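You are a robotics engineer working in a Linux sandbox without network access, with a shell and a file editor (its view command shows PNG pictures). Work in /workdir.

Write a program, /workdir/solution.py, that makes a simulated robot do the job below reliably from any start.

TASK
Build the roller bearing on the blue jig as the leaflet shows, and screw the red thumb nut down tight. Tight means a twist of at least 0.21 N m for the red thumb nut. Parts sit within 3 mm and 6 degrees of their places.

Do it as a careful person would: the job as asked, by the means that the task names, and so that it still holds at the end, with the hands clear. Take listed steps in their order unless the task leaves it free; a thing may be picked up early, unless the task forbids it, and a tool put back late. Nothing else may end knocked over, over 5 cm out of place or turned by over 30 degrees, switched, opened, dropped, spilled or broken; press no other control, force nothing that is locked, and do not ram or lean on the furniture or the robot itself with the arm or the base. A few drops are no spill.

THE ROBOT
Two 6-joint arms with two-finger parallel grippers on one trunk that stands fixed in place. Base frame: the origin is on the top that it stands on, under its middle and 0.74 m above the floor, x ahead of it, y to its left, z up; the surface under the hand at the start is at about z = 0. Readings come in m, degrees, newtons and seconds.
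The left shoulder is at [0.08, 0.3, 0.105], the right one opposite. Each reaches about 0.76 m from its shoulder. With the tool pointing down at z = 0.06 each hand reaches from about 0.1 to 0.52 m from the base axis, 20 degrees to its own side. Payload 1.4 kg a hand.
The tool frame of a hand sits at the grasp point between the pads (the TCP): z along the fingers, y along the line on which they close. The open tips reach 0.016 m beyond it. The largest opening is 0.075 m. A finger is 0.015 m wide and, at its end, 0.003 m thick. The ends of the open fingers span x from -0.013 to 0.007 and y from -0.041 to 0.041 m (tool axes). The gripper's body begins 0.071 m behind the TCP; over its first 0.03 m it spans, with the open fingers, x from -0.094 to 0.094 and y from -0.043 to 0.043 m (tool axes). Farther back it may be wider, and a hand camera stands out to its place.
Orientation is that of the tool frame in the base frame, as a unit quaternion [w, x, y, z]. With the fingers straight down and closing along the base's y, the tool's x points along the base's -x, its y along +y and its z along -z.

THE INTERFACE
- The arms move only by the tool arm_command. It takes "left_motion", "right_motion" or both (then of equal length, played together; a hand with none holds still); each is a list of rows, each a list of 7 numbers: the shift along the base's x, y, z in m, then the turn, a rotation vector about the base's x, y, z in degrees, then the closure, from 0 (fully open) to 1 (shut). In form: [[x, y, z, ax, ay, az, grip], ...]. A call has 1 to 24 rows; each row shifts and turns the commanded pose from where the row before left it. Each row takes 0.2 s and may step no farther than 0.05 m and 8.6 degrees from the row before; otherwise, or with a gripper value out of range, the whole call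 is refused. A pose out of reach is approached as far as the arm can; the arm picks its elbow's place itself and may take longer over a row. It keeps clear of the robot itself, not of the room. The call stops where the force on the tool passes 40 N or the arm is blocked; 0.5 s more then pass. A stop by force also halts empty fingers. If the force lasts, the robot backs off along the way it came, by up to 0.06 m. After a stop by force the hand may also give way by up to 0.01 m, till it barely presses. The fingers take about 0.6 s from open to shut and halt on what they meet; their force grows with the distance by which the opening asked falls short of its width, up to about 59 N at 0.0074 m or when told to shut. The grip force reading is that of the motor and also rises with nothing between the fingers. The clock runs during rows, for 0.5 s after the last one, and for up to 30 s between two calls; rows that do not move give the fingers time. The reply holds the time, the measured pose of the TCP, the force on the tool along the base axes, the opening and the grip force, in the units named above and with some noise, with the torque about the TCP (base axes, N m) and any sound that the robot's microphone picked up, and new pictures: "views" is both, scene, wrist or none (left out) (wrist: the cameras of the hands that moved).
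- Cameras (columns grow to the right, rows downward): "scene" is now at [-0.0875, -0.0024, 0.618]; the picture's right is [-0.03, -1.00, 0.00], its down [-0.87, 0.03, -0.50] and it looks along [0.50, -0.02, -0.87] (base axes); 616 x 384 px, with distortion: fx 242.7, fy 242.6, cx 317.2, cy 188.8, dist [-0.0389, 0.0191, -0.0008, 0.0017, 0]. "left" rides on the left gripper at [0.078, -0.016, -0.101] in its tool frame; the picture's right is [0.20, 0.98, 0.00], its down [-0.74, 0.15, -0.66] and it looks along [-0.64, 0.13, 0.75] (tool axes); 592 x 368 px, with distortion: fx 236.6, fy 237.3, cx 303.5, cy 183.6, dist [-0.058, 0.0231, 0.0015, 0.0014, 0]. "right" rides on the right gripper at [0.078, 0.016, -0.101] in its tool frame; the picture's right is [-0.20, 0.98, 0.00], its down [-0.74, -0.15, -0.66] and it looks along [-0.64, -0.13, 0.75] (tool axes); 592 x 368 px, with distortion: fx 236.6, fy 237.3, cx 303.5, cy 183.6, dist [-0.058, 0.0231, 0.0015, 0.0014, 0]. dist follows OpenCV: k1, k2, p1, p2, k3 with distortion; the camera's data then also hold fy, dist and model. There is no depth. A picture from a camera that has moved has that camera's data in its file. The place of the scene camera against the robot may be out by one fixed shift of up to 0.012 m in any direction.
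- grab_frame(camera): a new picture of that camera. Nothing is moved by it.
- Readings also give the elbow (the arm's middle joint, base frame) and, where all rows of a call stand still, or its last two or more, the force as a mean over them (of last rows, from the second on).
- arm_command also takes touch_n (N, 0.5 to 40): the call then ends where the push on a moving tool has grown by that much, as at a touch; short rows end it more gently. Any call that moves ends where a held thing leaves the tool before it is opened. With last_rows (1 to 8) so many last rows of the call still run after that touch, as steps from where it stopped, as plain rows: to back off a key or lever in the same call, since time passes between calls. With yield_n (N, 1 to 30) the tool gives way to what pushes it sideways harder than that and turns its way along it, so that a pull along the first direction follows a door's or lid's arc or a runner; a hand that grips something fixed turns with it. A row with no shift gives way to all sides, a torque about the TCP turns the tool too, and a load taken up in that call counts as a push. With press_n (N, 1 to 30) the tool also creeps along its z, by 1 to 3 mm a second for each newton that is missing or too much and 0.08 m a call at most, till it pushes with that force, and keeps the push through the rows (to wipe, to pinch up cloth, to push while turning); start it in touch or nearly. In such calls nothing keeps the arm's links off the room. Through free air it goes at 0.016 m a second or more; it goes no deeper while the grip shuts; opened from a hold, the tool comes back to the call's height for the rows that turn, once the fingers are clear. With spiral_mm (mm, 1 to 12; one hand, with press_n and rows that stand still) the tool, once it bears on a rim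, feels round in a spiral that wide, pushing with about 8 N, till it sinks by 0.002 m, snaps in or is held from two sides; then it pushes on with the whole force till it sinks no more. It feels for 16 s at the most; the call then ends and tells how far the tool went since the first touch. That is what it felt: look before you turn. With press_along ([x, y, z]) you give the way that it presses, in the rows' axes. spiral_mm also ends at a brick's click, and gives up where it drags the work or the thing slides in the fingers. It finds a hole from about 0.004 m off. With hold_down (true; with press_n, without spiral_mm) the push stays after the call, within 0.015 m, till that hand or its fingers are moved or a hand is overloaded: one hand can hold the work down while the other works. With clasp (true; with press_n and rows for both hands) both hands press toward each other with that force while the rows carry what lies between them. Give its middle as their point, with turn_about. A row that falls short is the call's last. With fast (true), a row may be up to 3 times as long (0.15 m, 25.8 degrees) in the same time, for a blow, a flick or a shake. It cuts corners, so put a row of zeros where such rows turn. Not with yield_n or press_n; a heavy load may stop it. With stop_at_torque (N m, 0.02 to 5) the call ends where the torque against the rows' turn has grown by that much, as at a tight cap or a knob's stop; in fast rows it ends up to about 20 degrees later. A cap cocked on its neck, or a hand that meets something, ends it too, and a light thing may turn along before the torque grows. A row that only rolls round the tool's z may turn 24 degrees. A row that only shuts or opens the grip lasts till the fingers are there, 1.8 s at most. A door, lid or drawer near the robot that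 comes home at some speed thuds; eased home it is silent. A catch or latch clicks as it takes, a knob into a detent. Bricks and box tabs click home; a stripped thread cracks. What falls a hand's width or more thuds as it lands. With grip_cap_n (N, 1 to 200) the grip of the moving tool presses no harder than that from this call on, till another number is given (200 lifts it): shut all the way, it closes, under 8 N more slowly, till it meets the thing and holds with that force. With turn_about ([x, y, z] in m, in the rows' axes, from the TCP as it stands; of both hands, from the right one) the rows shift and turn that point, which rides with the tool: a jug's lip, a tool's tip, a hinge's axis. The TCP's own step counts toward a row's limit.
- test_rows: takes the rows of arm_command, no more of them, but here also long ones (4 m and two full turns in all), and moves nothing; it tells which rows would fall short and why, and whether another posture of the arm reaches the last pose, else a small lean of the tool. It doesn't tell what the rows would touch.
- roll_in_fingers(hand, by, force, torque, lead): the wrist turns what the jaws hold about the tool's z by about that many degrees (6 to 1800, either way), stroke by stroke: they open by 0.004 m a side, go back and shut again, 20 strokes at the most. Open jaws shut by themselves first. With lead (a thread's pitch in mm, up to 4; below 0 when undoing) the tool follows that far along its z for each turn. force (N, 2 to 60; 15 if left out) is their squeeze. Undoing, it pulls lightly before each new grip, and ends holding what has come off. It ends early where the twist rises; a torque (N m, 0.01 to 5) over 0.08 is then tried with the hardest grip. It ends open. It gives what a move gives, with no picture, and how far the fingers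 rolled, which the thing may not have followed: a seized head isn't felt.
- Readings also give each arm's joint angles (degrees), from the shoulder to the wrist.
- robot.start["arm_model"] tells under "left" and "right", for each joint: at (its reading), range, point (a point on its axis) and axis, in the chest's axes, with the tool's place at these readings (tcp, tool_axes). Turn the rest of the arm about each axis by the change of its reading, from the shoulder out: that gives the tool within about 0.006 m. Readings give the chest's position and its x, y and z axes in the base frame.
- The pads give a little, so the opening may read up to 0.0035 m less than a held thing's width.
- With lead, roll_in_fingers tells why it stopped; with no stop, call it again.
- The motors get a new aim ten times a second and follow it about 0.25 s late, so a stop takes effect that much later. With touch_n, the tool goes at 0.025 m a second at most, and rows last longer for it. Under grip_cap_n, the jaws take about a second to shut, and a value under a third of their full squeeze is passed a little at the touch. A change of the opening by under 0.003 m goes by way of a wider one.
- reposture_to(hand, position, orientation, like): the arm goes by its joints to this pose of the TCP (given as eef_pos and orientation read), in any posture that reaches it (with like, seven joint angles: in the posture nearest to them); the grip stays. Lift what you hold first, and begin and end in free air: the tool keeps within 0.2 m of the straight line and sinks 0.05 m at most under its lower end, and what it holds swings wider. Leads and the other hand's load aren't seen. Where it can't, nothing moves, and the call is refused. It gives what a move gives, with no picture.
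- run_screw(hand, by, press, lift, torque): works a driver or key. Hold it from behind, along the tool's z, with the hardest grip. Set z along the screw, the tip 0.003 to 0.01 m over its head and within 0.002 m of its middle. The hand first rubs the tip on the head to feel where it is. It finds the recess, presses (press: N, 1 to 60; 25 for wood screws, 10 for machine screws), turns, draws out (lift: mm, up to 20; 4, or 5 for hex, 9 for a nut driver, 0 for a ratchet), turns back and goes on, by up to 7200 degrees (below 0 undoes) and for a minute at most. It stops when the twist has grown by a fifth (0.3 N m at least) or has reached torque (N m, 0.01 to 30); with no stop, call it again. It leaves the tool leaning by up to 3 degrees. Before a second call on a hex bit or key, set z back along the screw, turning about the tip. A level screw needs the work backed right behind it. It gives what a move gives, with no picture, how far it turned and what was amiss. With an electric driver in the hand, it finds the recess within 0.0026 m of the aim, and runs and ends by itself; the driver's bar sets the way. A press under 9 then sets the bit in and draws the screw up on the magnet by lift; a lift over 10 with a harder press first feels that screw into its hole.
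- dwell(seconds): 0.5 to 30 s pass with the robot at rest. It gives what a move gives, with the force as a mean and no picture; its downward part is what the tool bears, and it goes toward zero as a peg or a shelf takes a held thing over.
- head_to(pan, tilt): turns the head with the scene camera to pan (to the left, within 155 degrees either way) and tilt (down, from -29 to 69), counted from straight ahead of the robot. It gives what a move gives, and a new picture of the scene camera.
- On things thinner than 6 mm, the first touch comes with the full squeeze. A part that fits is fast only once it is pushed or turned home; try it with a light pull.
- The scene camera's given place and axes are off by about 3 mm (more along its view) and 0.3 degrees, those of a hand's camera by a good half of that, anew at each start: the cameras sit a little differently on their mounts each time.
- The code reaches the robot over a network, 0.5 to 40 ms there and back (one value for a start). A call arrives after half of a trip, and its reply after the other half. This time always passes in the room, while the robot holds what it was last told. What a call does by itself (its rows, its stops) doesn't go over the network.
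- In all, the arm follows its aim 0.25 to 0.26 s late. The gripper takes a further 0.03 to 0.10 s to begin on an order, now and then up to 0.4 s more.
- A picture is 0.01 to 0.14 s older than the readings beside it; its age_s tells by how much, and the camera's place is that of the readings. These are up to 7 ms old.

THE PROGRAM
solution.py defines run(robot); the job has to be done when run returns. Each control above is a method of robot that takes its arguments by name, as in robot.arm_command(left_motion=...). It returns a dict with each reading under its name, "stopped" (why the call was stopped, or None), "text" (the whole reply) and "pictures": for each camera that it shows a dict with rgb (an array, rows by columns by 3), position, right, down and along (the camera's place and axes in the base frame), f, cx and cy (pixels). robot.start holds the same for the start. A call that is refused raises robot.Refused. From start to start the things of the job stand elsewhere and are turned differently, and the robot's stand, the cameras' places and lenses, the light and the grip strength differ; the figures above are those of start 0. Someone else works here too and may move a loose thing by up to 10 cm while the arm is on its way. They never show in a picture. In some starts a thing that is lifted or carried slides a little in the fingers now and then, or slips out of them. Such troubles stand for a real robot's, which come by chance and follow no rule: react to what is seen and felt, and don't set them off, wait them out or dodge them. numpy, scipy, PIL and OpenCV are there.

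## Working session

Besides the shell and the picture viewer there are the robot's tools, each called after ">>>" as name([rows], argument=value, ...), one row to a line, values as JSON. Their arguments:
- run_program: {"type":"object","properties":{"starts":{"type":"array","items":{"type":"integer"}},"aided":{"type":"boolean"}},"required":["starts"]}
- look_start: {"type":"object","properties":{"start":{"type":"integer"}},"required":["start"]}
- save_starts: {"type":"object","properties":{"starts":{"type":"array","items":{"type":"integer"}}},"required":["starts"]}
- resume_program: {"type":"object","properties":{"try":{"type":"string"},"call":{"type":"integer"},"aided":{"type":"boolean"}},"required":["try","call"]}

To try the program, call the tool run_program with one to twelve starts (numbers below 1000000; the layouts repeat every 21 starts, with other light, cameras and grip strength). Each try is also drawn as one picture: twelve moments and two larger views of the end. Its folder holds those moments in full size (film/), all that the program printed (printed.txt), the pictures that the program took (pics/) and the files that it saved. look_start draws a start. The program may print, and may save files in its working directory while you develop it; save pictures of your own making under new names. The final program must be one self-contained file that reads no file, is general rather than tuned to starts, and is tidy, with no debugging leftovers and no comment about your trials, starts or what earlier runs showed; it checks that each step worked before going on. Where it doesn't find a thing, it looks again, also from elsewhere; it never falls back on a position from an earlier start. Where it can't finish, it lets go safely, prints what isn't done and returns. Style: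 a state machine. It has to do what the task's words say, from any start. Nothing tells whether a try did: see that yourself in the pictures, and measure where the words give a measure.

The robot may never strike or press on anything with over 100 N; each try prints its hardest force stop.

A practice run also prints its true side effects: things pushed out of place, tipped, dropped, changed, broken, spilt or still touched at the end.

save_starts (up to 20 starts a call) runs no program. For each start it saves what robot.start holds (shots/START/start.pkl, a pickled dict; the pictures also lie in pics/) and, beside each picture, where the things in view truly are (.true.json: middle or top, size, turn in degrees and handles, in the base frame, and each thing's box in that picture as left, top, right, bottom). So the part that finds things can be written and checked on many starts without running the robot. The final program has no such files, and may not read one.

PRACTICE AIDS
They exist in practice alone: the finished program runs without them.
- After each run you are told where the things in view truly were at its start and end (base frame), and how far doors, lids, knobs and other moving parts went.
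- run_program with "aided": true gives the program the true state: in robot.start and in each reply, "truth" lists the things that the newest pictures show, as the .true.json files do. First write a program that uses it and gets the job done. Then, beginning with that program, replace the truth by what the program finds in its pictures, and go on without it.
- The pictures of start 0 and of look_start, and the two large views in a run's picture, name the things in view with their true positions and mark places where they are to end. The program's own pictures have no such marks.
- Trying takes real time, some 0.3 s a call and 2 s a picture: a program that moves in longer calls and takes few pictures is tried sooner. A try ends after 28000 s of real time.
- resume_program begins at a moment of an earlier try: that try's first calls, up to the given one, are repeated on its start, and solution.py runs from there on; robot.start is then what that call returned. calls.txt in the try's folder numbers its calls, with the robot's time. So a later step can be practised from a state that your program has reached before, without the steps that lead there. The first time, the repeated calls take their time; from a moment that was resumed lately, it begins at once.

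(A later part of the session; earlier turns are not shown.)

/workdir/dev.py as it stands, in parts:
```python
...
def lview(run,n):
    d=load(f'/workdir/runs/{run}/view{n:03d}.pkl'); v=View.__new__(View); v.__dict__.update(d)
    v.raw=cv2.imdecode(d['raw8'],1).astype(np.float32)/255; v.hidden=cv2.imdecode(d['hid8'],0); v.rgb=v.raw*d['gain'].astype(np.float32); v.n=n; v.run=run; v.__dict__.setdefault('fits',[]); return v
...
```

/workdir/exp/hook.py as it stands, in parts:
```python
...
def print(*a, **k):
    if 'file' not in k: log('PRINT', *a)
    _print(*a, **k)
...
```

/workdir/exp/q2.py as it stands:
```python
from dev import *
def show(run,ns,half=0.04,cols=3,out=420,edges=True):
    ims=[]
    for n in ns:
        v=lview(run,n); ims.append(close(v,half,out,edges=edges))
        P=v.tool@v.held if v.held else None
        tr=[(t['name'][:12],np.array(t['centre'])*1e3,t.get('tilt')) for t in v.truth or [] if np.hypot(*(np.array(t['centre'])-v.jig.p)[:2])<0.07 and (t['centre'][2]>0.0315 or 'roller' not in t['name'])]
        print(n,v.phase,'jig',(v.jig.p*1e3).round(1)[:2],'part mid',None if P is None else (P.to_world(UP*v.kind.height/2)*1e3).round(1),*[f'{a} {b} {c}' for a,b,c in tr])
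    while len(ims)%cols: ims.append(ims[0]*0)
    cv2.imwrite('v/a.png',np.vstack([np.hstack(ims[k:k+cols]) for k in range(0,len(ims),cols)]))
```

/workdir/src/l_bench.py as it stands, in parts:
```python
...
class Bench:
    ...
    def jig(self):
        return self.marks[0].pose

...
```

```bash
cd /workdir; awk '/^\[195 /,/^\[258 /' runs/027_start105/trace.txt | grep -v "fit sight\|right 3 p\|look bias\|measure_held\|trim miss" | cut -c1-165 | grep -v "== " | head -90; python3 - <<'E'
exec(open('/workdir/exp/q2.py').read())
show('027_start105',[204,214,235,247,257,315,330,335,124],half=0.03)
v=lview('027_start105',235)
for t in v.truth:
    if np.hypot(*(np.array(t['centre'])-v.jig.p)[:2])<0.07: print(t['name'],t['centre'],t['yaw'],t['tilt'])
E
```

```text
[195  475.5]     arm_command right 4 p [247.7  43.6  78.9] w 13.4 F [0.5, -0.5, -0.7] T -0.01 4.2s
[195  475.5]       miss [ 0.59 -0.04  0.07 -0.04  0.53 -0.05] mm [-4.91  2.56 -0.31]
[195  475.5]       fit watch_built inner_ring_shape sup 0.71 n 15 d [-0.07 -1.32 -0.01] [0.02 0.01 0.  ]
[195  475.5]       fit watch_built cage_shape sup 0.95 n 36 d [0.43 1.51 0.03] [-0.    0.    0.83]
[195  475.5]       swung [ 0.99 -0.07 -2.07] part-goal [-6.08  3.54  5.33] tilt [ 0.22 -1.26] q [ 65.55  33.71 -18.88  74.13   0.3  -42.28]
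[200  481.2]     arm_command right 1 p [252.6  41.3  79.8] w 13.4 F [-0.3, 0.2, -1.1] T -0.04 3.0s
[200  481.2]       fit watch_built inner_ring_shape sup 0.82 n 14 d [ 0.05 -1.14 -0.02] [0.01 0.01 0.  ]
[200  481.2]       fit watch_built cage_shape sup 0.82 n 27 d [ 0.11 -0.27 -0.  ] [0.   0.   2.48]
[200  481.2]       swung [ 1.05 -0.04 -0.35] part-goal [-0.72  1.28  6.65] tilt [-1.76 -0.42] q [ 65.67  33.76 -18.89  74.18  -1.82 -42.22]
[202  483.9]       swung [ 1.41 -0.15 -0.09] part-goal [0.03 0.82 9.2 ] tilt [-2.16 -0.29] q [ 65.74  33.68 -18.82  74.1   -2.39 -42.2 ]
[203  486.3]     arm_command right 9 p [253.1  39.5  71.5] w 13.4 F [-0.7, 0.6, 3.0] T -0.01 4.6s
[203  486.3]       miss [-0.03 -0.93 -0.57  0.93  0.04 -0.02] mm [-0.19 -0.71  8.62]
[204  488.4]     arm_command right 8 p [255.2  40.3  79.6] w 13.4 F [0.4, 2.9, 0.7] T 0.02 5.0s
[204  488.4]       miss [-0.01  0.31 -0.32  0.33  0.11 -0.01] mm [-0.32 -0.05 -0.63]
[204  488.4]       fit watch_built inner_ring_shape sup 0.75 n 12 d [ 0.11 -1.17 -0.04] [0.01 0.01 0.  ]
[204  488.4]       fit watch_built cage_shape sup 0.83 n 30 d [0.27 0.08 0.  ] [-0.   -0.    1.67]
[204  488.4]       swung [ 1.03 -0.09 -0.38] part-goal [-0.9   1.09  6.54] tilt [-0.12 -0.66] q [ 64.6   34.24 -19.79  74.89  -0.21 -42.5 ]
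[206  491.1]       swung [ 1.35 -0.1  -0.15] part-goal [-0.08  1.04  8.74] tilt [-0.54 -0.53] q [ 64.76  34.22 -19.76  74.81  -0.82 -42.5 ]
[207  493.6]     arm_command right 9 p [254.3  39.3  71.4] w 13.4 F [0.7, 1.7, 3.9] T -0.01 5.1s
[207  493.6]       miss [ 0.04 -0.96 -0.52  0.84  0.03  0.07] mm [-0.61 -0.34  8.6 ]
[208  495.8]     arm_command right 8 p [255.1  40.3  80.1] w 13.4 F [0.0, 0.2, 0.3] T 0.0 5.2s
[208  495.8]       miss [-0.01 -0.01  0.04 -0.03  0.15  0.07] mm [-0.42  0.1  -0.18]
[208  495.8]       fit watch_built inner_ring_shape sup 0.71 n 12 d [ 0.03 -1.13 -0.04] [ 0.01  0.01 -0.  ]
[208  495.8]       fit watch_built cage_shape sup 0.86 n 32 d [ 0.06  0.22 -0.  ] [-0.   -0.    0.01]
[208  495.8]       swung [ 1.1  -0.03 -0.44] part-goal [-0.93  1.53  6.96] tilt [-0.22 -1.05] q [ 64.6   33.77 -19.2   74.32  -0.21 -42.4 ]
[212  500.7]       swung [ 1.43 -0.06 -0.24] part-goal [-0.24  1.41  9.18] tilt [-0.64 -0.87] q [ 64.76  33.78 -19.2   74.3   -0.68 -42.43]
[213  503.3]     arm_command right 10 p [254.5  39.1  71.4] w 13.4 F [0.6, 0.9, 3.2] T -0.01 5.8s
[213  503.3]       miss [ 0.03 -0.81 -0.77  1.01 -0.04  0.09] mm [-0.26 -0.17  8.73]
[214  505.5]     arm_command right 8 p [255.6  39.8  79.5] w 13.4 F [1.6, 2.3, 0.3] T 0.02 6.3s
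[214  505.5]       miss [-0.    0.17 -0.1   0.13  0.12  0.03] mm [-0.39 -0.03 -0.69]
[214  505.5]       fit watch_built inner_ring_shape sup 0.81 n 13 d [ 0.03 -1.29 -0.05] [0.02 0.01 0.  ]
[214  505.5]       fit watch_built cage_shape sup 0.85 n 29 d [-0.02 -0.05  0.  ] [-0.   -0.01  0.75]
[214  505.5]       swung [ 0.96 -0.05 -0.37] part-goal [-0.82  1.17  6.06] tilt [-0.23 -0.85] q [ 64.56  33.89 -19.21  74.38  -0.32 -42.41]
[216  508.1]       swung [ 1.23 -0.13 -0.34] part-goal [-0.76  1.07  7.86] tilt [-0.55 -0.61] q [ 64.78  33.96 -19.21  74.44  -0.9  -42.43]
[217  510.5]     arm_command right 9 p [254.8  39.1  71.4] w 13.4 F [1.4, 2.4, 3.1] T -0.01 5.4s
[217  510.5]       miss [ 0.08 -0.88 -0.59  0.83  0.02  0.13] mm [-0.72  0.04  8.36]
[217  510.5] PRINT Setback: the roller did not go in
[218  513.6]     arm_command right 12 p [131.3 -47.1  81.2] w 13.4 F [0.4, 1.7, -0.1] T 0.03 6.6s
[218  513.6]       miss [ 0.13  0.26 -0.49  0.36  0.17 -0.5 ] mm [-0.46  1.01  0.88]
[219  518.4]     arm_command right 9 p [132.3 -44.3  32.5] w 13.4 F [-0.1, 0.0, 4.5] T -0.01 6.9s
[219  518.4]       miss [ 0.07 -0.17 -0.59  1.05  0.    0.  ] mm [-0.53 -0.64  3.55]
[220  521.0]     arm_command right 7 p [131.4 -43.7  86.5] w 25.4 F [-0.8, 0.4, -0.1] T -0.01 4.0s
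[220  521.0]       miss [ 0.12 -0.04  0.14 -0.33  0.02 -0.07] mm [-0.35  0.82 -0.59]
[220  521.0]    built [('inn', array([-0.  ,  0.93]), -0.0), ('cag', array([0.5 , 2.03]), 5.5)] jig [274.28  69.84   0.  ] -0.5
[220  521.0]    move ('right', 'roller', array([133.94, -46.07,   0.  ]), 'pitch 0', 'cost 0.80', 'q', array([74.27,  9.38, 14.16, 67.37,  0.06, -2.73]), 'direct', T
[221  523.3]     arm_command right 4 p [132.6 -46.7  83.8] w 32.8 F [0.1, 0.6, -0.8] T -0.01 5.7s
[221  523.3]       miss [ 0.19 -0.25  0.09 -0.01  0.17 -0.02] mm [-1.4   0.05  0.74]
[222  527.6]     arm_command right 8 p [133.8 -45.3  32.5] w 32.8 F [0.0, -0.2, 0.3] T 0.03 5.5s
[222  527.6]       miss [-0.02 -0.14 -0.1   0.1   0.03  0.08] mm [0.02 0.34 1.02]
[222  527.6]       swung [ 0.12 -0.08 -0.15] part-goal [-0.48 -0.03  0.58] q [74.06 11.57 23.26 54.98  0.33 -2.76]
[223  529.0]     arm_command right 1 p [133.8 -45.3  32.5] w 13.5 F [0.1, 0.0, 0.3] T -0.02 3.1s
[223  529.0]       fit grasp held_roller_shape sup 0.88 n 23 d [-0.    0.24  0.02] [-0.01  0.   -0.  ]
[223  529.0]       held [-0.75 -0.04 32.35] [ -0.02   0.2  -57.3 ] vs plan [-0.76  0.07  0.35]
[224  533.6]     arm_command right 19 p [258.5  35.2  80.2] w 13.5 F [0.3, 0.2, -0.7] T 0.02 9.4s
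[224  533.6]       miss [-0.24 -0.06  0.14  0.11 -0.02 -0.1 ] mm [ 0.99 -1.75 -0.05]
[224  533.6]       fit watch_built inner_ring_shape sup 0.70 n 14 d [0.86 0.05 0.01] [-0.    0.01 -0.  ]
[224  533.6]       fit watch_built cage_shape sup 0.70 n 21 d [ 0.39 -0.25  0.  ] [ 0.    0.   -3.05]
[224  533.6]       swung [ 0.98 -0.29  1.29] part-goal [ 3.6  -2.58  6.59] tilt [-0.58 -0.64] q [ 59.44  36.4  -23.51  76.     0.32  -1.9 ]
[231  541.6]     arm_command right 1 p [256.1  37.4  79.9] w 13.5 F [0.8, 0.4, 0.1] T 0.01 2.6s
[231  541.6]       fit watch_built inner_ring_shape sup 0.72 n 13 d [ 0.84 -0.22  0.01] [-0.    0.01  0.  ]
[231  541.6]       fit watch_built cage_shape sup 0.77 n 24 d [ 0.39 -0.08  0.02] [ 0.    0.   -3.34]
[231  541.6]       swung [ 0.97 -0.19  0.23] part-goal [ 0.73 -0.33  6.49] tilt [ 0.35 -1.3 ] q [ 59.44  36.38 -23.43  75.77   1.41  -1.89]
[233  544.3]       swung [ 1.26 -0.06 -0.24] part-goal [-0.19  1.31  8.3 ] tilt [ 0.55 -1.66] q [ 59.52  36.37 -23.4   75.53   1.92  -1.9 ]
[234  546.7]     arm_command right 9 p [255.1  37.4  71. ] w 13.5 F [1.0, 1.6, 3.4] T -0.01 6.4s
[234  546.7]       miss [ 0.08 -0.85 -0.62  0.8  -0.    0.06] mm [-0.53  0.21  8.36]
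[235  548.9]     arm_command right 8 p [254.1  39.2  80.3] w 13.5 F [0.4, -0.9, -0.5] T -0.01 7.9s
[235  548.9]       miss [ 0.04  0.04 -0.07  0.09 -0.08 -0.01] mm [-0.07 -0.08  0.01]
[235  548.9]       fit watch_built inner_ring_shape sup 0.80 n 16 d [0.88 0.08 0.02] [-0.    0.01  0.  ]
[235  548.9]       fit watch_built cage_shape sup 0.74 n 23 d [ 0.33 -0.18  0.01] [ 0.    0.   -2.93]
[235  548.9]       swung [ 1.01  0.01 -0.24] part-goal [-0.17  1.35  6.64] tilt [-0.62 -0.87] q [ 60.3   36.49 -23.71  75.89   0.3   -1.89]
[237  551.4]       swung [ 1.32 -0.02  0.01] part-goal [0.67 1.05 8.64] tilt [-0.82 -0.78] q [ 60.27  36.51 -23.72  75.88   0.08  -1.88]
[238  553.9]     arm_command right 9 p [253.7  37.5  71. ] w 13.5 F [0.3, 2.4, 3.1] T 0.03 4.3s
[238  553.9]       miss [-0.09 -1.   -0.35  0.57  0.06 -0.01] mm [ 0.27 -0.37  8.16]
[239  556.1]     arm_command right 8 p [253.2  39.8  79.5] w 13.5 F [0.8, 1.8, 0.4] T 0.03 5.2s
[239  556.1]       miss [ 0.08  0.27 -0.21  0.06  0.11  0.01] mm [-0.49  0.84 -0.95]
[239  556.1]       fit watch_built inner_ring_shape sup 0.78 n 14 d [ 0.75 -0.16  0.02] [-0.    0.01  0.  ]
[239  556.1]       fit watch_built cage_shape sup 0.81 n 25 d [ 0.14 -0.03  0.03] [ 0.    0.   -4.19]
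[239  556.1]       swung [ 0.93 -0.01 -0.6 ] part-goal [-1.33  1.79  6.08] tilt [-0.27 -0.87] q [ 60.3   36.72 -23.88  76.01   0.69  -1.89]
[245  563.2]       swung [ 1.26 -0.07 -0.03] part-goal [0.39 0.9  8.28] tilt [-0.73 -0.64] q [ 60.25  36.7  -23.89  76.02   0.18  -1.89]
[246  565.7]     arm_command right 9 p [253.8  37.3  71.1] w 13.5 F [0.4, -0.1, 2.8] T 0.02 4.7s
[246  565.7]       miss [-0.05 -1.21 -0.1   0.43 -0.06  0.01] mm [ 0.16 -0.74  8.45]
[247  567.9]     arm_command right 8 p [254.7  38.8  80.5] w 13.5 F [0.8, 1.2, 0.2] T -0.01 5.1s
[247  567.9]       miss [-0.   -0.17  0.21 -0.22  0.18 -0.02] mm [-0.34  0.37  0.19]
[247  567.9]       fit watch_built inner_ring_shape sup 0.84 n 16 d [ 1.18 -0.41  0.01] [-0.    0.01 -0.  ]
[247  567.9]       fit watch_built cage_shape sup 0.84 n 27 d [ 0.46 -0.44  0.02] [-0.   -0.   -4.55]
[247  567.9]       swung [1.   0.08 0.19] part-goal [1.26 0.89 6.49] tilt [-0.33 -1.21] q [ 60.02  36.34 -23.52  75.72   0.72  -1.89]
[255  577.5]       swung [ 1.34  0.03 -0.24] part-goal [0.08 1.73 8.74] tilt [-0.11 -1.38] q [ 60.11  36.35 -23.51  75.77   0.99  -1.89]
[256  579.9]     arm_command right 9 p [251.   37.1  69.6] w 13.5 F [1.5, 2.0, 2.9] T 0.0 4.1s
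[256  579.9]       miss [ 0.09 -0.71 -0.37  0.86  0.05  0.11] mm [-1.47 -0.92  6.49]
[257  582.5]     arm_command right 9 p [249.6  34.6 109.7] w 19.5 F [-0.4, -1.3, -0.3] T -0.01 6.1s
204 line_up jig [274.5  69.9] part mid [257.5  38.5  58.9] bearing roll [253.  38.  59.] 0 ribbed inner [270.  70.  28.] 0 brass cage [270.  71.  25.] 0
214 line_up jig [274.5  69.9] part mid [257.9  38.2  58.6] bearing roll [254.  38.  58.] 1 ribbed inner [270.  70.  28.] 0 brass cage [270.  71.  25.] 0
235 line_up jig [274.3  69.8] part mid [258.4  38.2  59.2] bearing roll [254.  38.  60.] 1 ribbed inner [270.  70.  28.] 0 brass cage [270.  71.  25.] 0
247 line_up jig [274.3  69.8] part mid [257.7  38.9  59. ] bearing roll [253.  38.  60.] 1 ribbed inner [270.  70.  28.] 0 brass cage [270.  71.  25.] 0
257 inspect jig [274.3  69.8] part mid None bearing roll [250.  36.  50.] 2 ribbed inner [270.  70.  28.] 0 brass cage [270.  71.  25.] 0
315 line_up jig [274.3  69.8] part mid [255.6  39.1  58.6] bearing roll [252.  39.  59.] 1 ribbed inner [270.  70.  28.] 0 brass cage [270.  71.  25.] 0
330 line_up jig [274.3  69.8] part mid [256.1  38.5  59.2] bearing roll [253.  38.  60.] 1 ribbed inner [270.  70.  28.] 0 brass cage [270.  71.  25.] 0
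335 inspect jig [274.4  69.8] part mid None bearing roll [251.  37.  38.] 11 ribbed inner [270.  70.  28.] 0 brass cage [270.  71.  25.] 0
124 line_up jig [276.2  71. ] part mid [242.9  51.1  59.7] bearing roll [238.  52.  64.] 2 ribbed inner [270.  70.  28.] 0 brass cage [270.  71.  25.] 0
bearing roller [0.301, 0.089, 0.03] 49.0 0
bearing roller [0.251, 0.104, 0.03] -86.0 0
bearing roller [0.27, 0.033, 0.03] 150.0 0
bearing roller [0.288, 0.039, 0.03] -64.0 0
bearing roller [0.233, 0.071, 0.03] 122.0 0
bearing roller [0.238, 0.053, 0.03] -172.0 0
bearing roller [0.287, 0.102, 0.03] -109.0 0
bearing roller [0.269, 0.108, 0.03] -109.0 0
bearing roller [0.254, 0.038, 0.06] -53.0 1
bearing roller [0.306, 0.071, 0.03] -76.0 0
ribbed inner ring [0.27, 0.07, 0.028] 125.0 0
brass cage [0.27, 0.071, 0.025] -60.0 0
```

View /workdir/v/a.png

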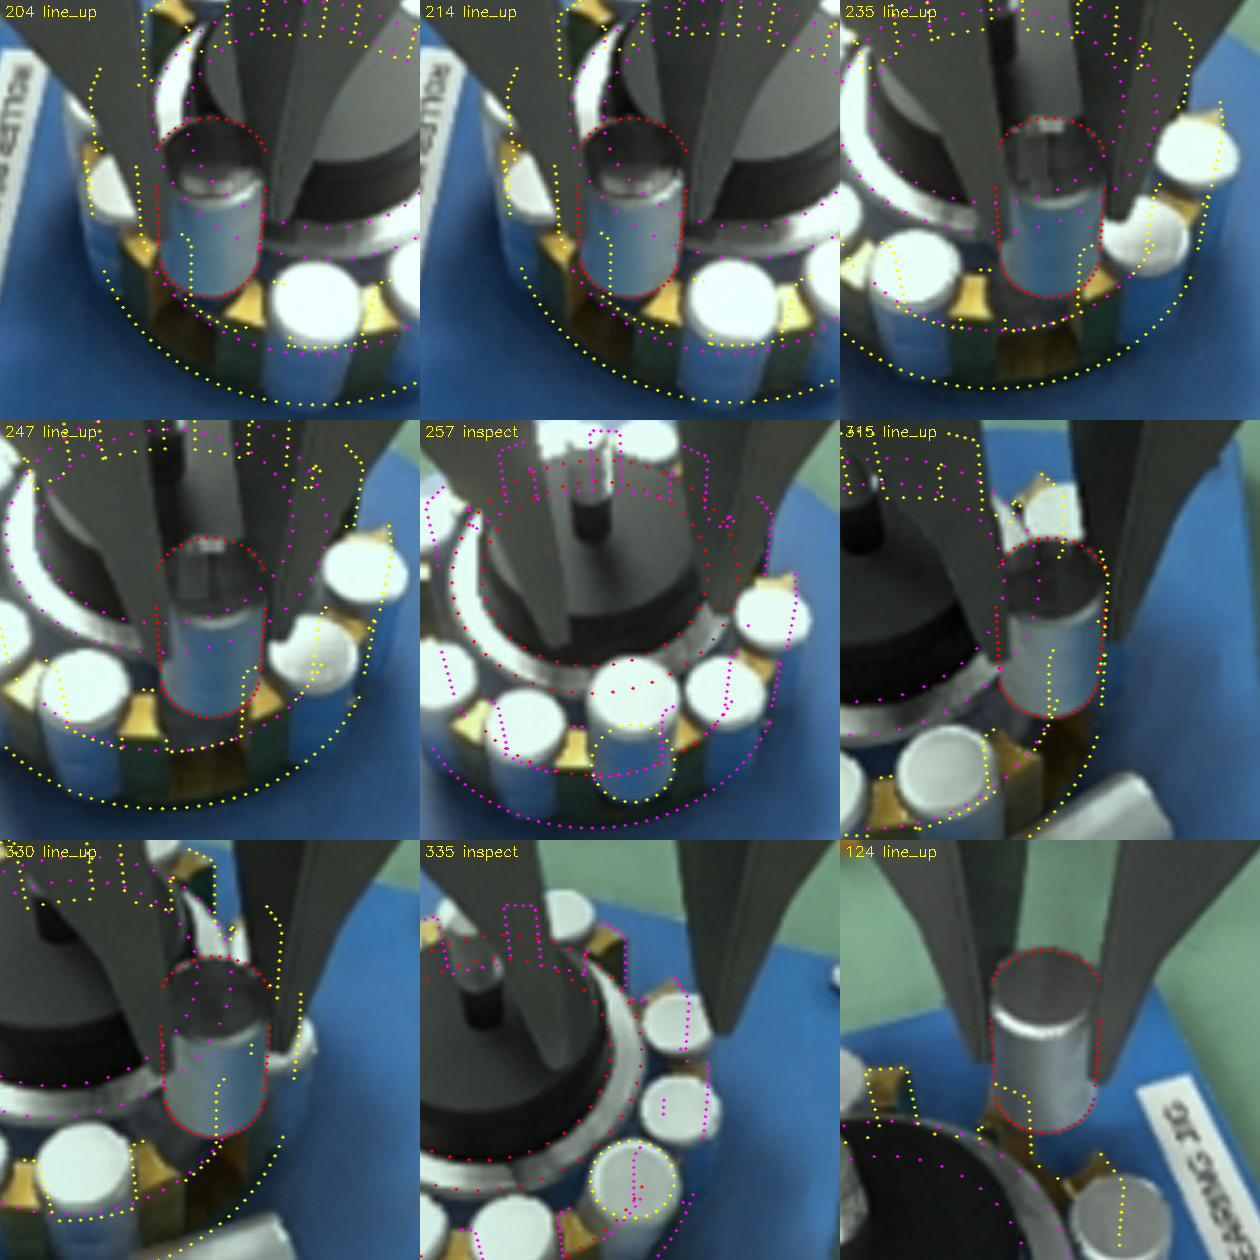

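```bash
cd /workdir; cat src/c_fit.py; sed -n 130,200p src/d_shapes.py; cat src/b_view.py
```

```text
# --------------------------------------------------------------------------
# Fitting outlines to pictures
# --------------------------------------------------------------------------


class Outline:
    """Edge points of a body, the way along the edge and out of it at each, and a
    cue: the colour weights by which the inside should exceed the outside, or
    zeros if any change of colour will do."""

    def __init__(self, points, along, out, cue):
        self.points = np.asarray(points, float).reshape(-1, 3)
        self.along, self.out, self.cue = (np.broadcast_to(a, self.points.shape) for a in (along, out, cue))

    def fields(self):
        return self.points, self.along, self.out, self.cue

    def __add__(self, other):
        return joined([self, other])

    def __getitem__(self, keep):
        return Outline(*(a[keep] for a in self.fields()))

    def __len__(self):
        return len(self.points)

    def moved(self, pose):
        return Outline(pose.to_world(self.points), self.along @ pose.R.T, self.out @ pose.R.T, self.cue)


def joined(outlines):
    return Outline(*(np.vstack(parts) for parts in zip(*(outline.fields() for outline in outlines))))


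def circle_edge(radius, z, cue, count, bore=False, start=0.0, span=2 * np.pi):
    a = start + (np.arange(count) + 0.5) * span / count
    out = np.c_[np.cos(a), np.sin(a), 0 * a]
    return Outline(out * radius + UP * z, np.cross(UP, out), -out if bore else out, cue)


def line_edge(a, b, out, cue, count):
    a, b = np.array(a, float), np.array(b, float)
    return Outline(a + np.outer((np.arange(count) + 0.5) / count, b - a), unit(b - a), np.array(out, float), cue)


def behind(points, eye, tube, margin=0.0):
    """Which points a tube (bore, radius, foot, top) about the z axis hides from the eye."""
    bore, radius, foot, top = tube
    d = eye - points
    dz = np.where(np.abs(d[:, 2]) < 1e-9, 1e-9, d[:, 2])
    ends = np.sort(np.c_[foot - margin - points[:, 2], top + margin - points[:, 2]] / dz[:, None], axis=1).clip(0, 1)
    nearest = -(points[:, :2] * d[:, :2]).sum(1) / ((d[:, :2] ** 2).sum(1) + 1e-12)
    steps = np.c_[ends, np.clip(nearest, ends[:, 0], ends[:, 1])]
    r = np.linalg.norm(points[:, None, :2] + steps[..., None] * d[:, None, :2], axis=2)
    return (ends[:, 1] > ends[:, 0]) & (r[:, 2] < radius + margin) & (r.max(1) > bore - margin)


def in_picture(view, edges):
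    """Pixels and outward normals of edges that are given in the base frame."""
    pixels = view.project(edges.points)
    along = unit(view.project(edges.points + 1e-4 * edges.along) - pixels)
    normal = np.c_[along[:, 1], -along[:, 0]]
    out = view.project(edges.points + 1e-4 * edges.out) - pixels
    return pixels, normal * np.where((normal * out).sum(1) < 0, -1, 1)[:, None]


def contrast(step, cue):
    return np.where(cue.any(-1), (step * cue).sum(-1), 0.6 * np.linalg.norm(step, axis=-1))


def edge_steps(view, pixels, normal, cue, reach):
    """Where along each normal the cued colour step lies, and how strong it is."""
    pitch = 0.25
    along = np.arange(-reach - 1, reach + 1.01, pitch)
    colour = view.sample(pixels[:, None] + normal[:, None] * along[None, :, None], True)
    step, along = contrast(colour[:, :-6] - colour[:, 6:], cue[:, None]), along[3:-3]
    peak = (step[:, 1:-1] >= step[:, :-2]) & (step[:, 1:-1] > step[:, 2:])
    k = (np.where(peak, step[:, 1:-1], 0) * (1 - 0.4 * (along[1:-1] / reach) ** 2)).argmax(1) + 1
    rows = np.arange(len(k))
    a, b, c = step[rows, k - 1], step[rows, k], step[rows, k + 1]
    shift = np.clip((a - c) / np.minimum(2 * (a - 2 * b + c), -1e-9), -1, 1)
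    return along[k] + pitch * shift, np.where(peak[rows, k - 1], b, 0)


FAINT_STEP, CLEAR_STEP = 0.025, 0.10


def match_scores(view, edges, shifts, gap=1.2):
    """How well edges in the base frame match the picture after each of the shifts."""
    normal = in_picture(view, edges)[1] * gap
    pixels = view.project(edges.points[None] + shifts[:, None])
    step = contrast(view.sample(pixels - normal) - view.sample(pixels + normal), edges.cue)
    seen = view.shows(pixels)
    return (np.tanh(step / CLEAR_STEP) * seen).sum(1) / np.maximum(seen.sum(1), 0.5 * len(edges))


def grid_shifts(radius, pitch, a=(1.0, 0, 0), b=(0, 1.0, 0)):
    steps = np.arange(-np.ceil(radius / pitch), np.ceil(radius / pitch) + 1) * pitch
    i, j = (g.ravel() for g in np.meshgrid(steps, steps))
    keep = np.hypot(i, j) <= radius + 0.5 * pitch
    return np.outer(i[keep], a) + np.outer(j[keep], b)


class Fit:
    """A body's pose as one picture shows it; support is the share of its visible
    edges that were found, information the weight of the twist about pivot."""

    def __init__(self, pose, support=0.0, count=0, information=None, edges=None):
        self.pose, self.support, self.count, self.information, self.edges = pose, support, count, information, edges


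def fit_outline(view, shape, pose, spread, search=0.0, prior=None, pivot=None, covers=(), reaches=(3, 2, 1.5, 1.5), slack=0.0):
    """Fit shape (eye -> Outline, in the body's frame) to a view, starting at pose.

    spread holds the doubt about the prior pose (shift, then turn about pivot, in
    the base frame, or a matrix whose columns are the doubtful twists); search
    is how far to look sideways first; covers are (pose, tube) that hide edges;
    slack is how far an edge may seem to lie from its place, as a chamfer does.
    """
    prior = prior or pose
    pivot = Pose(prior.p if pivot is None else pivot)
    spread = np.diag(spread) if np.ndim(spread) == 1 else spread

    def edges_at(body):
        edges = shape(body.to_local(view.pose.p)).moved(body)
        for frame, tube in covers:
            edges = edges[~behind(frame.to_local(edges.points), frame.to_local(view.pose.p), tube, 1.5 * MM)]
        return edges

    def body_at(twist):
        return pivot.nudged(twist) @ pivot.inv() @ prior

    edges = edges_at(pose)
    if len(edges) < 6:
        return Fit(pose)
    if search:
        pixel = np.linalg.norm(edges.points.mean(0) - view.pose.p) / view.focal[0]
        shifts = grid_shifts(search, max(pixel, search / 25))
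        scores = match_scores(view, edges[::1 + len(edges) // 150], shifts)
        pose = pose.shifted(shifts[np.argmax(scores - 0.1 * (shifts ** 2).sum(1) / search ** 2)])
    x = np.linalg.lstsq(spread, pivot.twist_to(pose @ prior.inv() @ pivot), rcond=1e-6)[0]
    for reach in reaches:
        body = body_at(spread @ x)
        edges = edges_at(body)
        if len(edges) >= 6:
            pixels, normal = in_picture(view, edges)
            seen = view.shows(pixels)
            edges, pixels, normal = edges[seen], pixels[seen], normal[seen]
        if len(edges) < 6:
            return Fit(pose)
        offset, strength = edge_steps(view, pixels, normal, edges.cue, reach)
        trust = np.clip((strength - FAINT_STEP) / (CLEAR_STEP - FAINT_STEP), 0, 1)
        lever = edges.points - (pivot.p + (spread @ x)[:3])
        pull = np.stack([((view.project(edges.points + 1e-5 * e) - pixels) * normal).sum(1) / 1e-5 for e in np.eye(3)], 1)
        slope = np.c_[pull, np.cross(lever, pull)]
        jacobian, step = slope @ spread, np.zeros(len(x))
        noise = 0.25 * np.sqrt(max(1.0, len(edges) / 30))
        for width in (reach, reach / 2, 0.5, 0.4):
            weight = trust / (1 + ((offset - jacobian @ step) / width) ** 2) / noise ** 2
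            step = np.linalg.solve(jacobian.T @ (weight[:, None] * jacobian) + np.eye(len(x)),
                                   jacobian.T @ (weight * offset) - x)
        x = x + step
    found = (strength > FAINT_STEP) & (np.abs(offset - jacobian @ step) < np.maximum(0.8, slack * np.linalg.norm(pull, axis=1)))
    return Fit(body_at(spread @ x), float(found.mean()), int(found.sum()),
               slope.T @ (weight[:, None] * slope), edges)


def cage_shape(eye):
    """The cage's outline against what lies behind it; a pocket lies on its x axis."""
    bore, radius, _, floor = CAGE_BASE
    top = UP * CAGE_TOP
    edges = [near_half(radius, 0.0, BRASS, 40, eye), near_half(radius, floor, BRASS, 40, eye, far=True),
             near_half(bore, floor, BRASS, 40, eye, bore=True)]
    for k in range(POCKETS):
        frame = Pose(R=rot_z((k + 0.5) * POCKET_STEP))
        corners = frame.to_world(np.array([prong_corner(r, s) for r in (bore, radius) for s in (-1, 1)]))
        aside = unit(np.cross(UP, corners.mean(0) - eye))
        for s in (-1, 1):
            corner = corners[np.argmax(corners @ aside * s)]
            edges.append(line_edge(corner + UP * (floor + 2 * MM), corner + top, aside * s, BRASS, 7))
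        edges.append(line_edge(corners[0] + top, corners[1] + top, -frame.R[:, 0], BRASS, 2))
        edges.append(line_edge(corners[2] + top, corners[3] + top, frame.R[:, 0], BRASS, 4))
    edges = joined(edges)
    beside = edges.points + 1.5 * MM * edges.out
    levels = (np.linspace(0, CAGE_TOP, 19)[:, None] - beside[:, 2]) / (eye[2] - beside[:, 2])
    return edges[~in_cage(beside + levels[..., None] * (eye - beside)).any(0)]


def inner_ring_shape(eye):
    flange = unhidden(near_half(32.2 * MM, 4.7 * MM, STEEL, 20, eye, span=0.7), eye, [(0, 29.3 * MM, 0, 31 * MM)])
    return flange + circle_edge(28.5 * MM, 30.7 * MM, STEEL, 48) + circle_edge(22.6 * MM, 30.3 * MM, STEEL, 40, bore=True)


def angle_ring_shape(eye):
    return near_half(32.2 * MM, 4.5 * MM, STEEL, 40, eye, span=1.3) + circle_edge(22.5 * MM, 13.5 * MM, STEEL, 40, bore=True)


def outer_ring_shape(eye):
    return circle_edge(49.5 * MM, 35.5 * MM, STEEL, 72) + circle_edge(44.4 * MM, 35 * MM, STEEL, 72, bore=True)


def roller_shape(eye):
    return circle_edge(7.27 * MM, 24.4 * MM, STEEL, 24)


def held_roller_shape(eye):
    """In the fingers a roller mirrors them and the jig, so only its silhouette is of use."""
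    return (near_half(7.55 * MM, 24.25 * MM, ANY, 16, eye, far=True, span=0.8) + flanks(7.55 * MM, 2 * MM, 20 * MM, ANY, 10, eye)
            + near_half(7.55 * MM, 0.75 * MM, ANY, 20, eye, span=0.95))


def fallen_roller_shape(eye):
    """A roller that lies along the x axis; its end faces and its underside mirror the bench."""
    radius, half = 7.5 * MM, 12 * MM
    lying = Pose(UP * radius, rot_y(np.pi / 2))
    eye = lying.to_local(eye)
    top = np.pi + wrap(np.arctan2(eye[1], eye[0]) - np.pi) / 2
    arc = circle_edge(radius, 0.0, BRIGHT, 8, start=top - 0.9, span=1.8)
    ends = [Outline(arc.points + UP * s * half, arc.along, UP * s, BRIGHT) for s in (-1, 1)]
    return joined(ends + [flanks(radius - 0.5 * MM, -half + MM, half - MM, BRIGHT, 10, eye)]).moved(lying)


def disc_shape(eye):
    return near_half(27 * MM, 9 * MM, BLACK, 40, eye, far=True, span=1) + near_half(27 * MM, 2 * MM, BLACK, 24, eye)


def nut_shape(eye):
    return (near_half(14.9 * MM, 15.9 * MM, STEEL, 30, eye, far=True, span=1) + near_half(14.9 * MM, 2.3 * MM, RED, 16, eye)
            + circle_edge(4.2 * MM, 15.9 * MM, -DARK, 14, bore=True))


def close_nut_shape(eye):
    """Over the jig only its colour sets the nut off."""
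    edges = nut_shape(eye)
    return Outline(edges.points, edges.along, edges.out, RED)


# --------------------------------------------------------------------------
# Pictures
# --------------------------------------------------------------------------

BENCH_GREEN = np.array([0.50, 0.66, 0.555])


class View:
    """A picture with its camera; colours are balanced on the green bench."""

    def __init__(self, picture, pose=None):
        self.focal = np.array([picture["f"], picture.get("fy", picture["f"])])
        self.middle = np.array([picture["cx"], picture["cy"]])
        self.dist = np.array(picture.get("dist", np.zeros(5)), float)
        axes = np.array([picture["right"], picture["down"], picture["along"]]).T
        self.told = Pose(picture["position"], Rotation.from_matrix(axes).as_matrix())
        self.pose = pose or self.told
        self.raw = np.asarray(picture["rgb"], np.float32) / 255
        self.height, self.width = self.raw.shape[:2]
        self.hidden = np.zeros((self.height, self.width), np.uint8)
        self.rgb = self.raw

    def bench_colour(self):
        """The commonest greenish colour where the picture shows the bench's plane."""
        v, u = np.mgrid[2:self.height:4, 2:self.width:4].reshape(2, -1)
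        rays = self.rays(np.c_[u, v])
        colours = self.raw[v, u][(rays[:, 2] < -0.5 * np.linalg.norm(rays, axis=1))] + 0.01
        ratio = np.log(colours[:, 1:2] / colours[:, ::2])
        green = (ratio.sum(1) > 0.2) & (ratio.min(1) > -0.02) & (ratio.max(1) < 0.7)
        green &= (colours[:, 1] > 0.2) & (colours[:, 1] < 0.97)
        return np.median(colours[green], axis=0) if green.sum() > 200 else None

    def balance(self, bench):
        self.rgb = self.raw * (BENCH_GREEN / bench).astype(np.float32)
        return self

    def project(self, points, pose=None):
        c = (pose or self.pose).to_local(points)
        depth = np.maximum(c[..., 2], 1e-3)
        x, y = c[..., 0] / depth, c[..., 1] / depth
        k1, k2, p1, p2, k3 = self.dist
        r = np.minimum(x * x + y * y, 4.0)
        g = 1 + r * (k1 + r * (k2 + r * k3))
        return np.stack([x * g + 2 * p1 * x * y + p2 * (r + 2 * x * x),
                         y * g + 2 * p2 * x * y + p1 * (r + 2 * y * y)], -1) * self.focal + self.middle

    def rays(self, pixels):
        seen = (np.asarray(pixels, float) - self.middle) / self.focal
        true = cv2.undistortPoints(seen.reshape(-1, 1, 2), np.eye(3), self.dist).reshape(-1, 2)
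        return np.c_[true, np.ones(len(true))] @ self.pose.R.T

    def on_plane(self, pixels, z):
        rays = self.rays(pixels)
        return self.pose.p + rays * ((z - self.pose.p[2]) / np.minimum(rays[:, 2], -1e-6))[:, None]

    def shows(self, pixels, margin=2):
        """Which pixels lie in the picture and are not covered by the robot."""
        u, v = pixels[..., 0], pixels[..., 1]
        inside = (u >= margin) & (u < self.width - 1 - margin) & (v >= margin) & (v < self.height - 1 - margin)
        u, v = np.where(inside, u + 0.5, 0).astype(int), np.where(inside, v + 0.5, 0).astype(int)
        return inside & (self.hidden[v, u] == 0)

    def sample(self, pixels, smooth=False):
        """The colours at pixels, an array of rows by columns by 2."""
        return cv2.remap(self.rgb, pixels.astype(np.float32), None,
                         cv2.INTER_CUBIC if smooth else cv2.INTER_LINEAR, borderMode=cv2.BORDER_REPLICATE)

    def hide(self, corners, margin=2):
        """Mark the convex body with these corners as covering the picture."""
        corners = corners[self.pose.to_local(corners)[:, 2] > 0.01]
        if len(corners) >= 3:
            hull = cv2.convexHull(np.clip(self.project(corners), -3000, 3000).round().astype(np.int32))
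            cv2.fillConvexPoly(self.hidden, hull, 1)
            cv2.polylines(self.hidden, [hull], True, 1, 2 * margin + 1)
```

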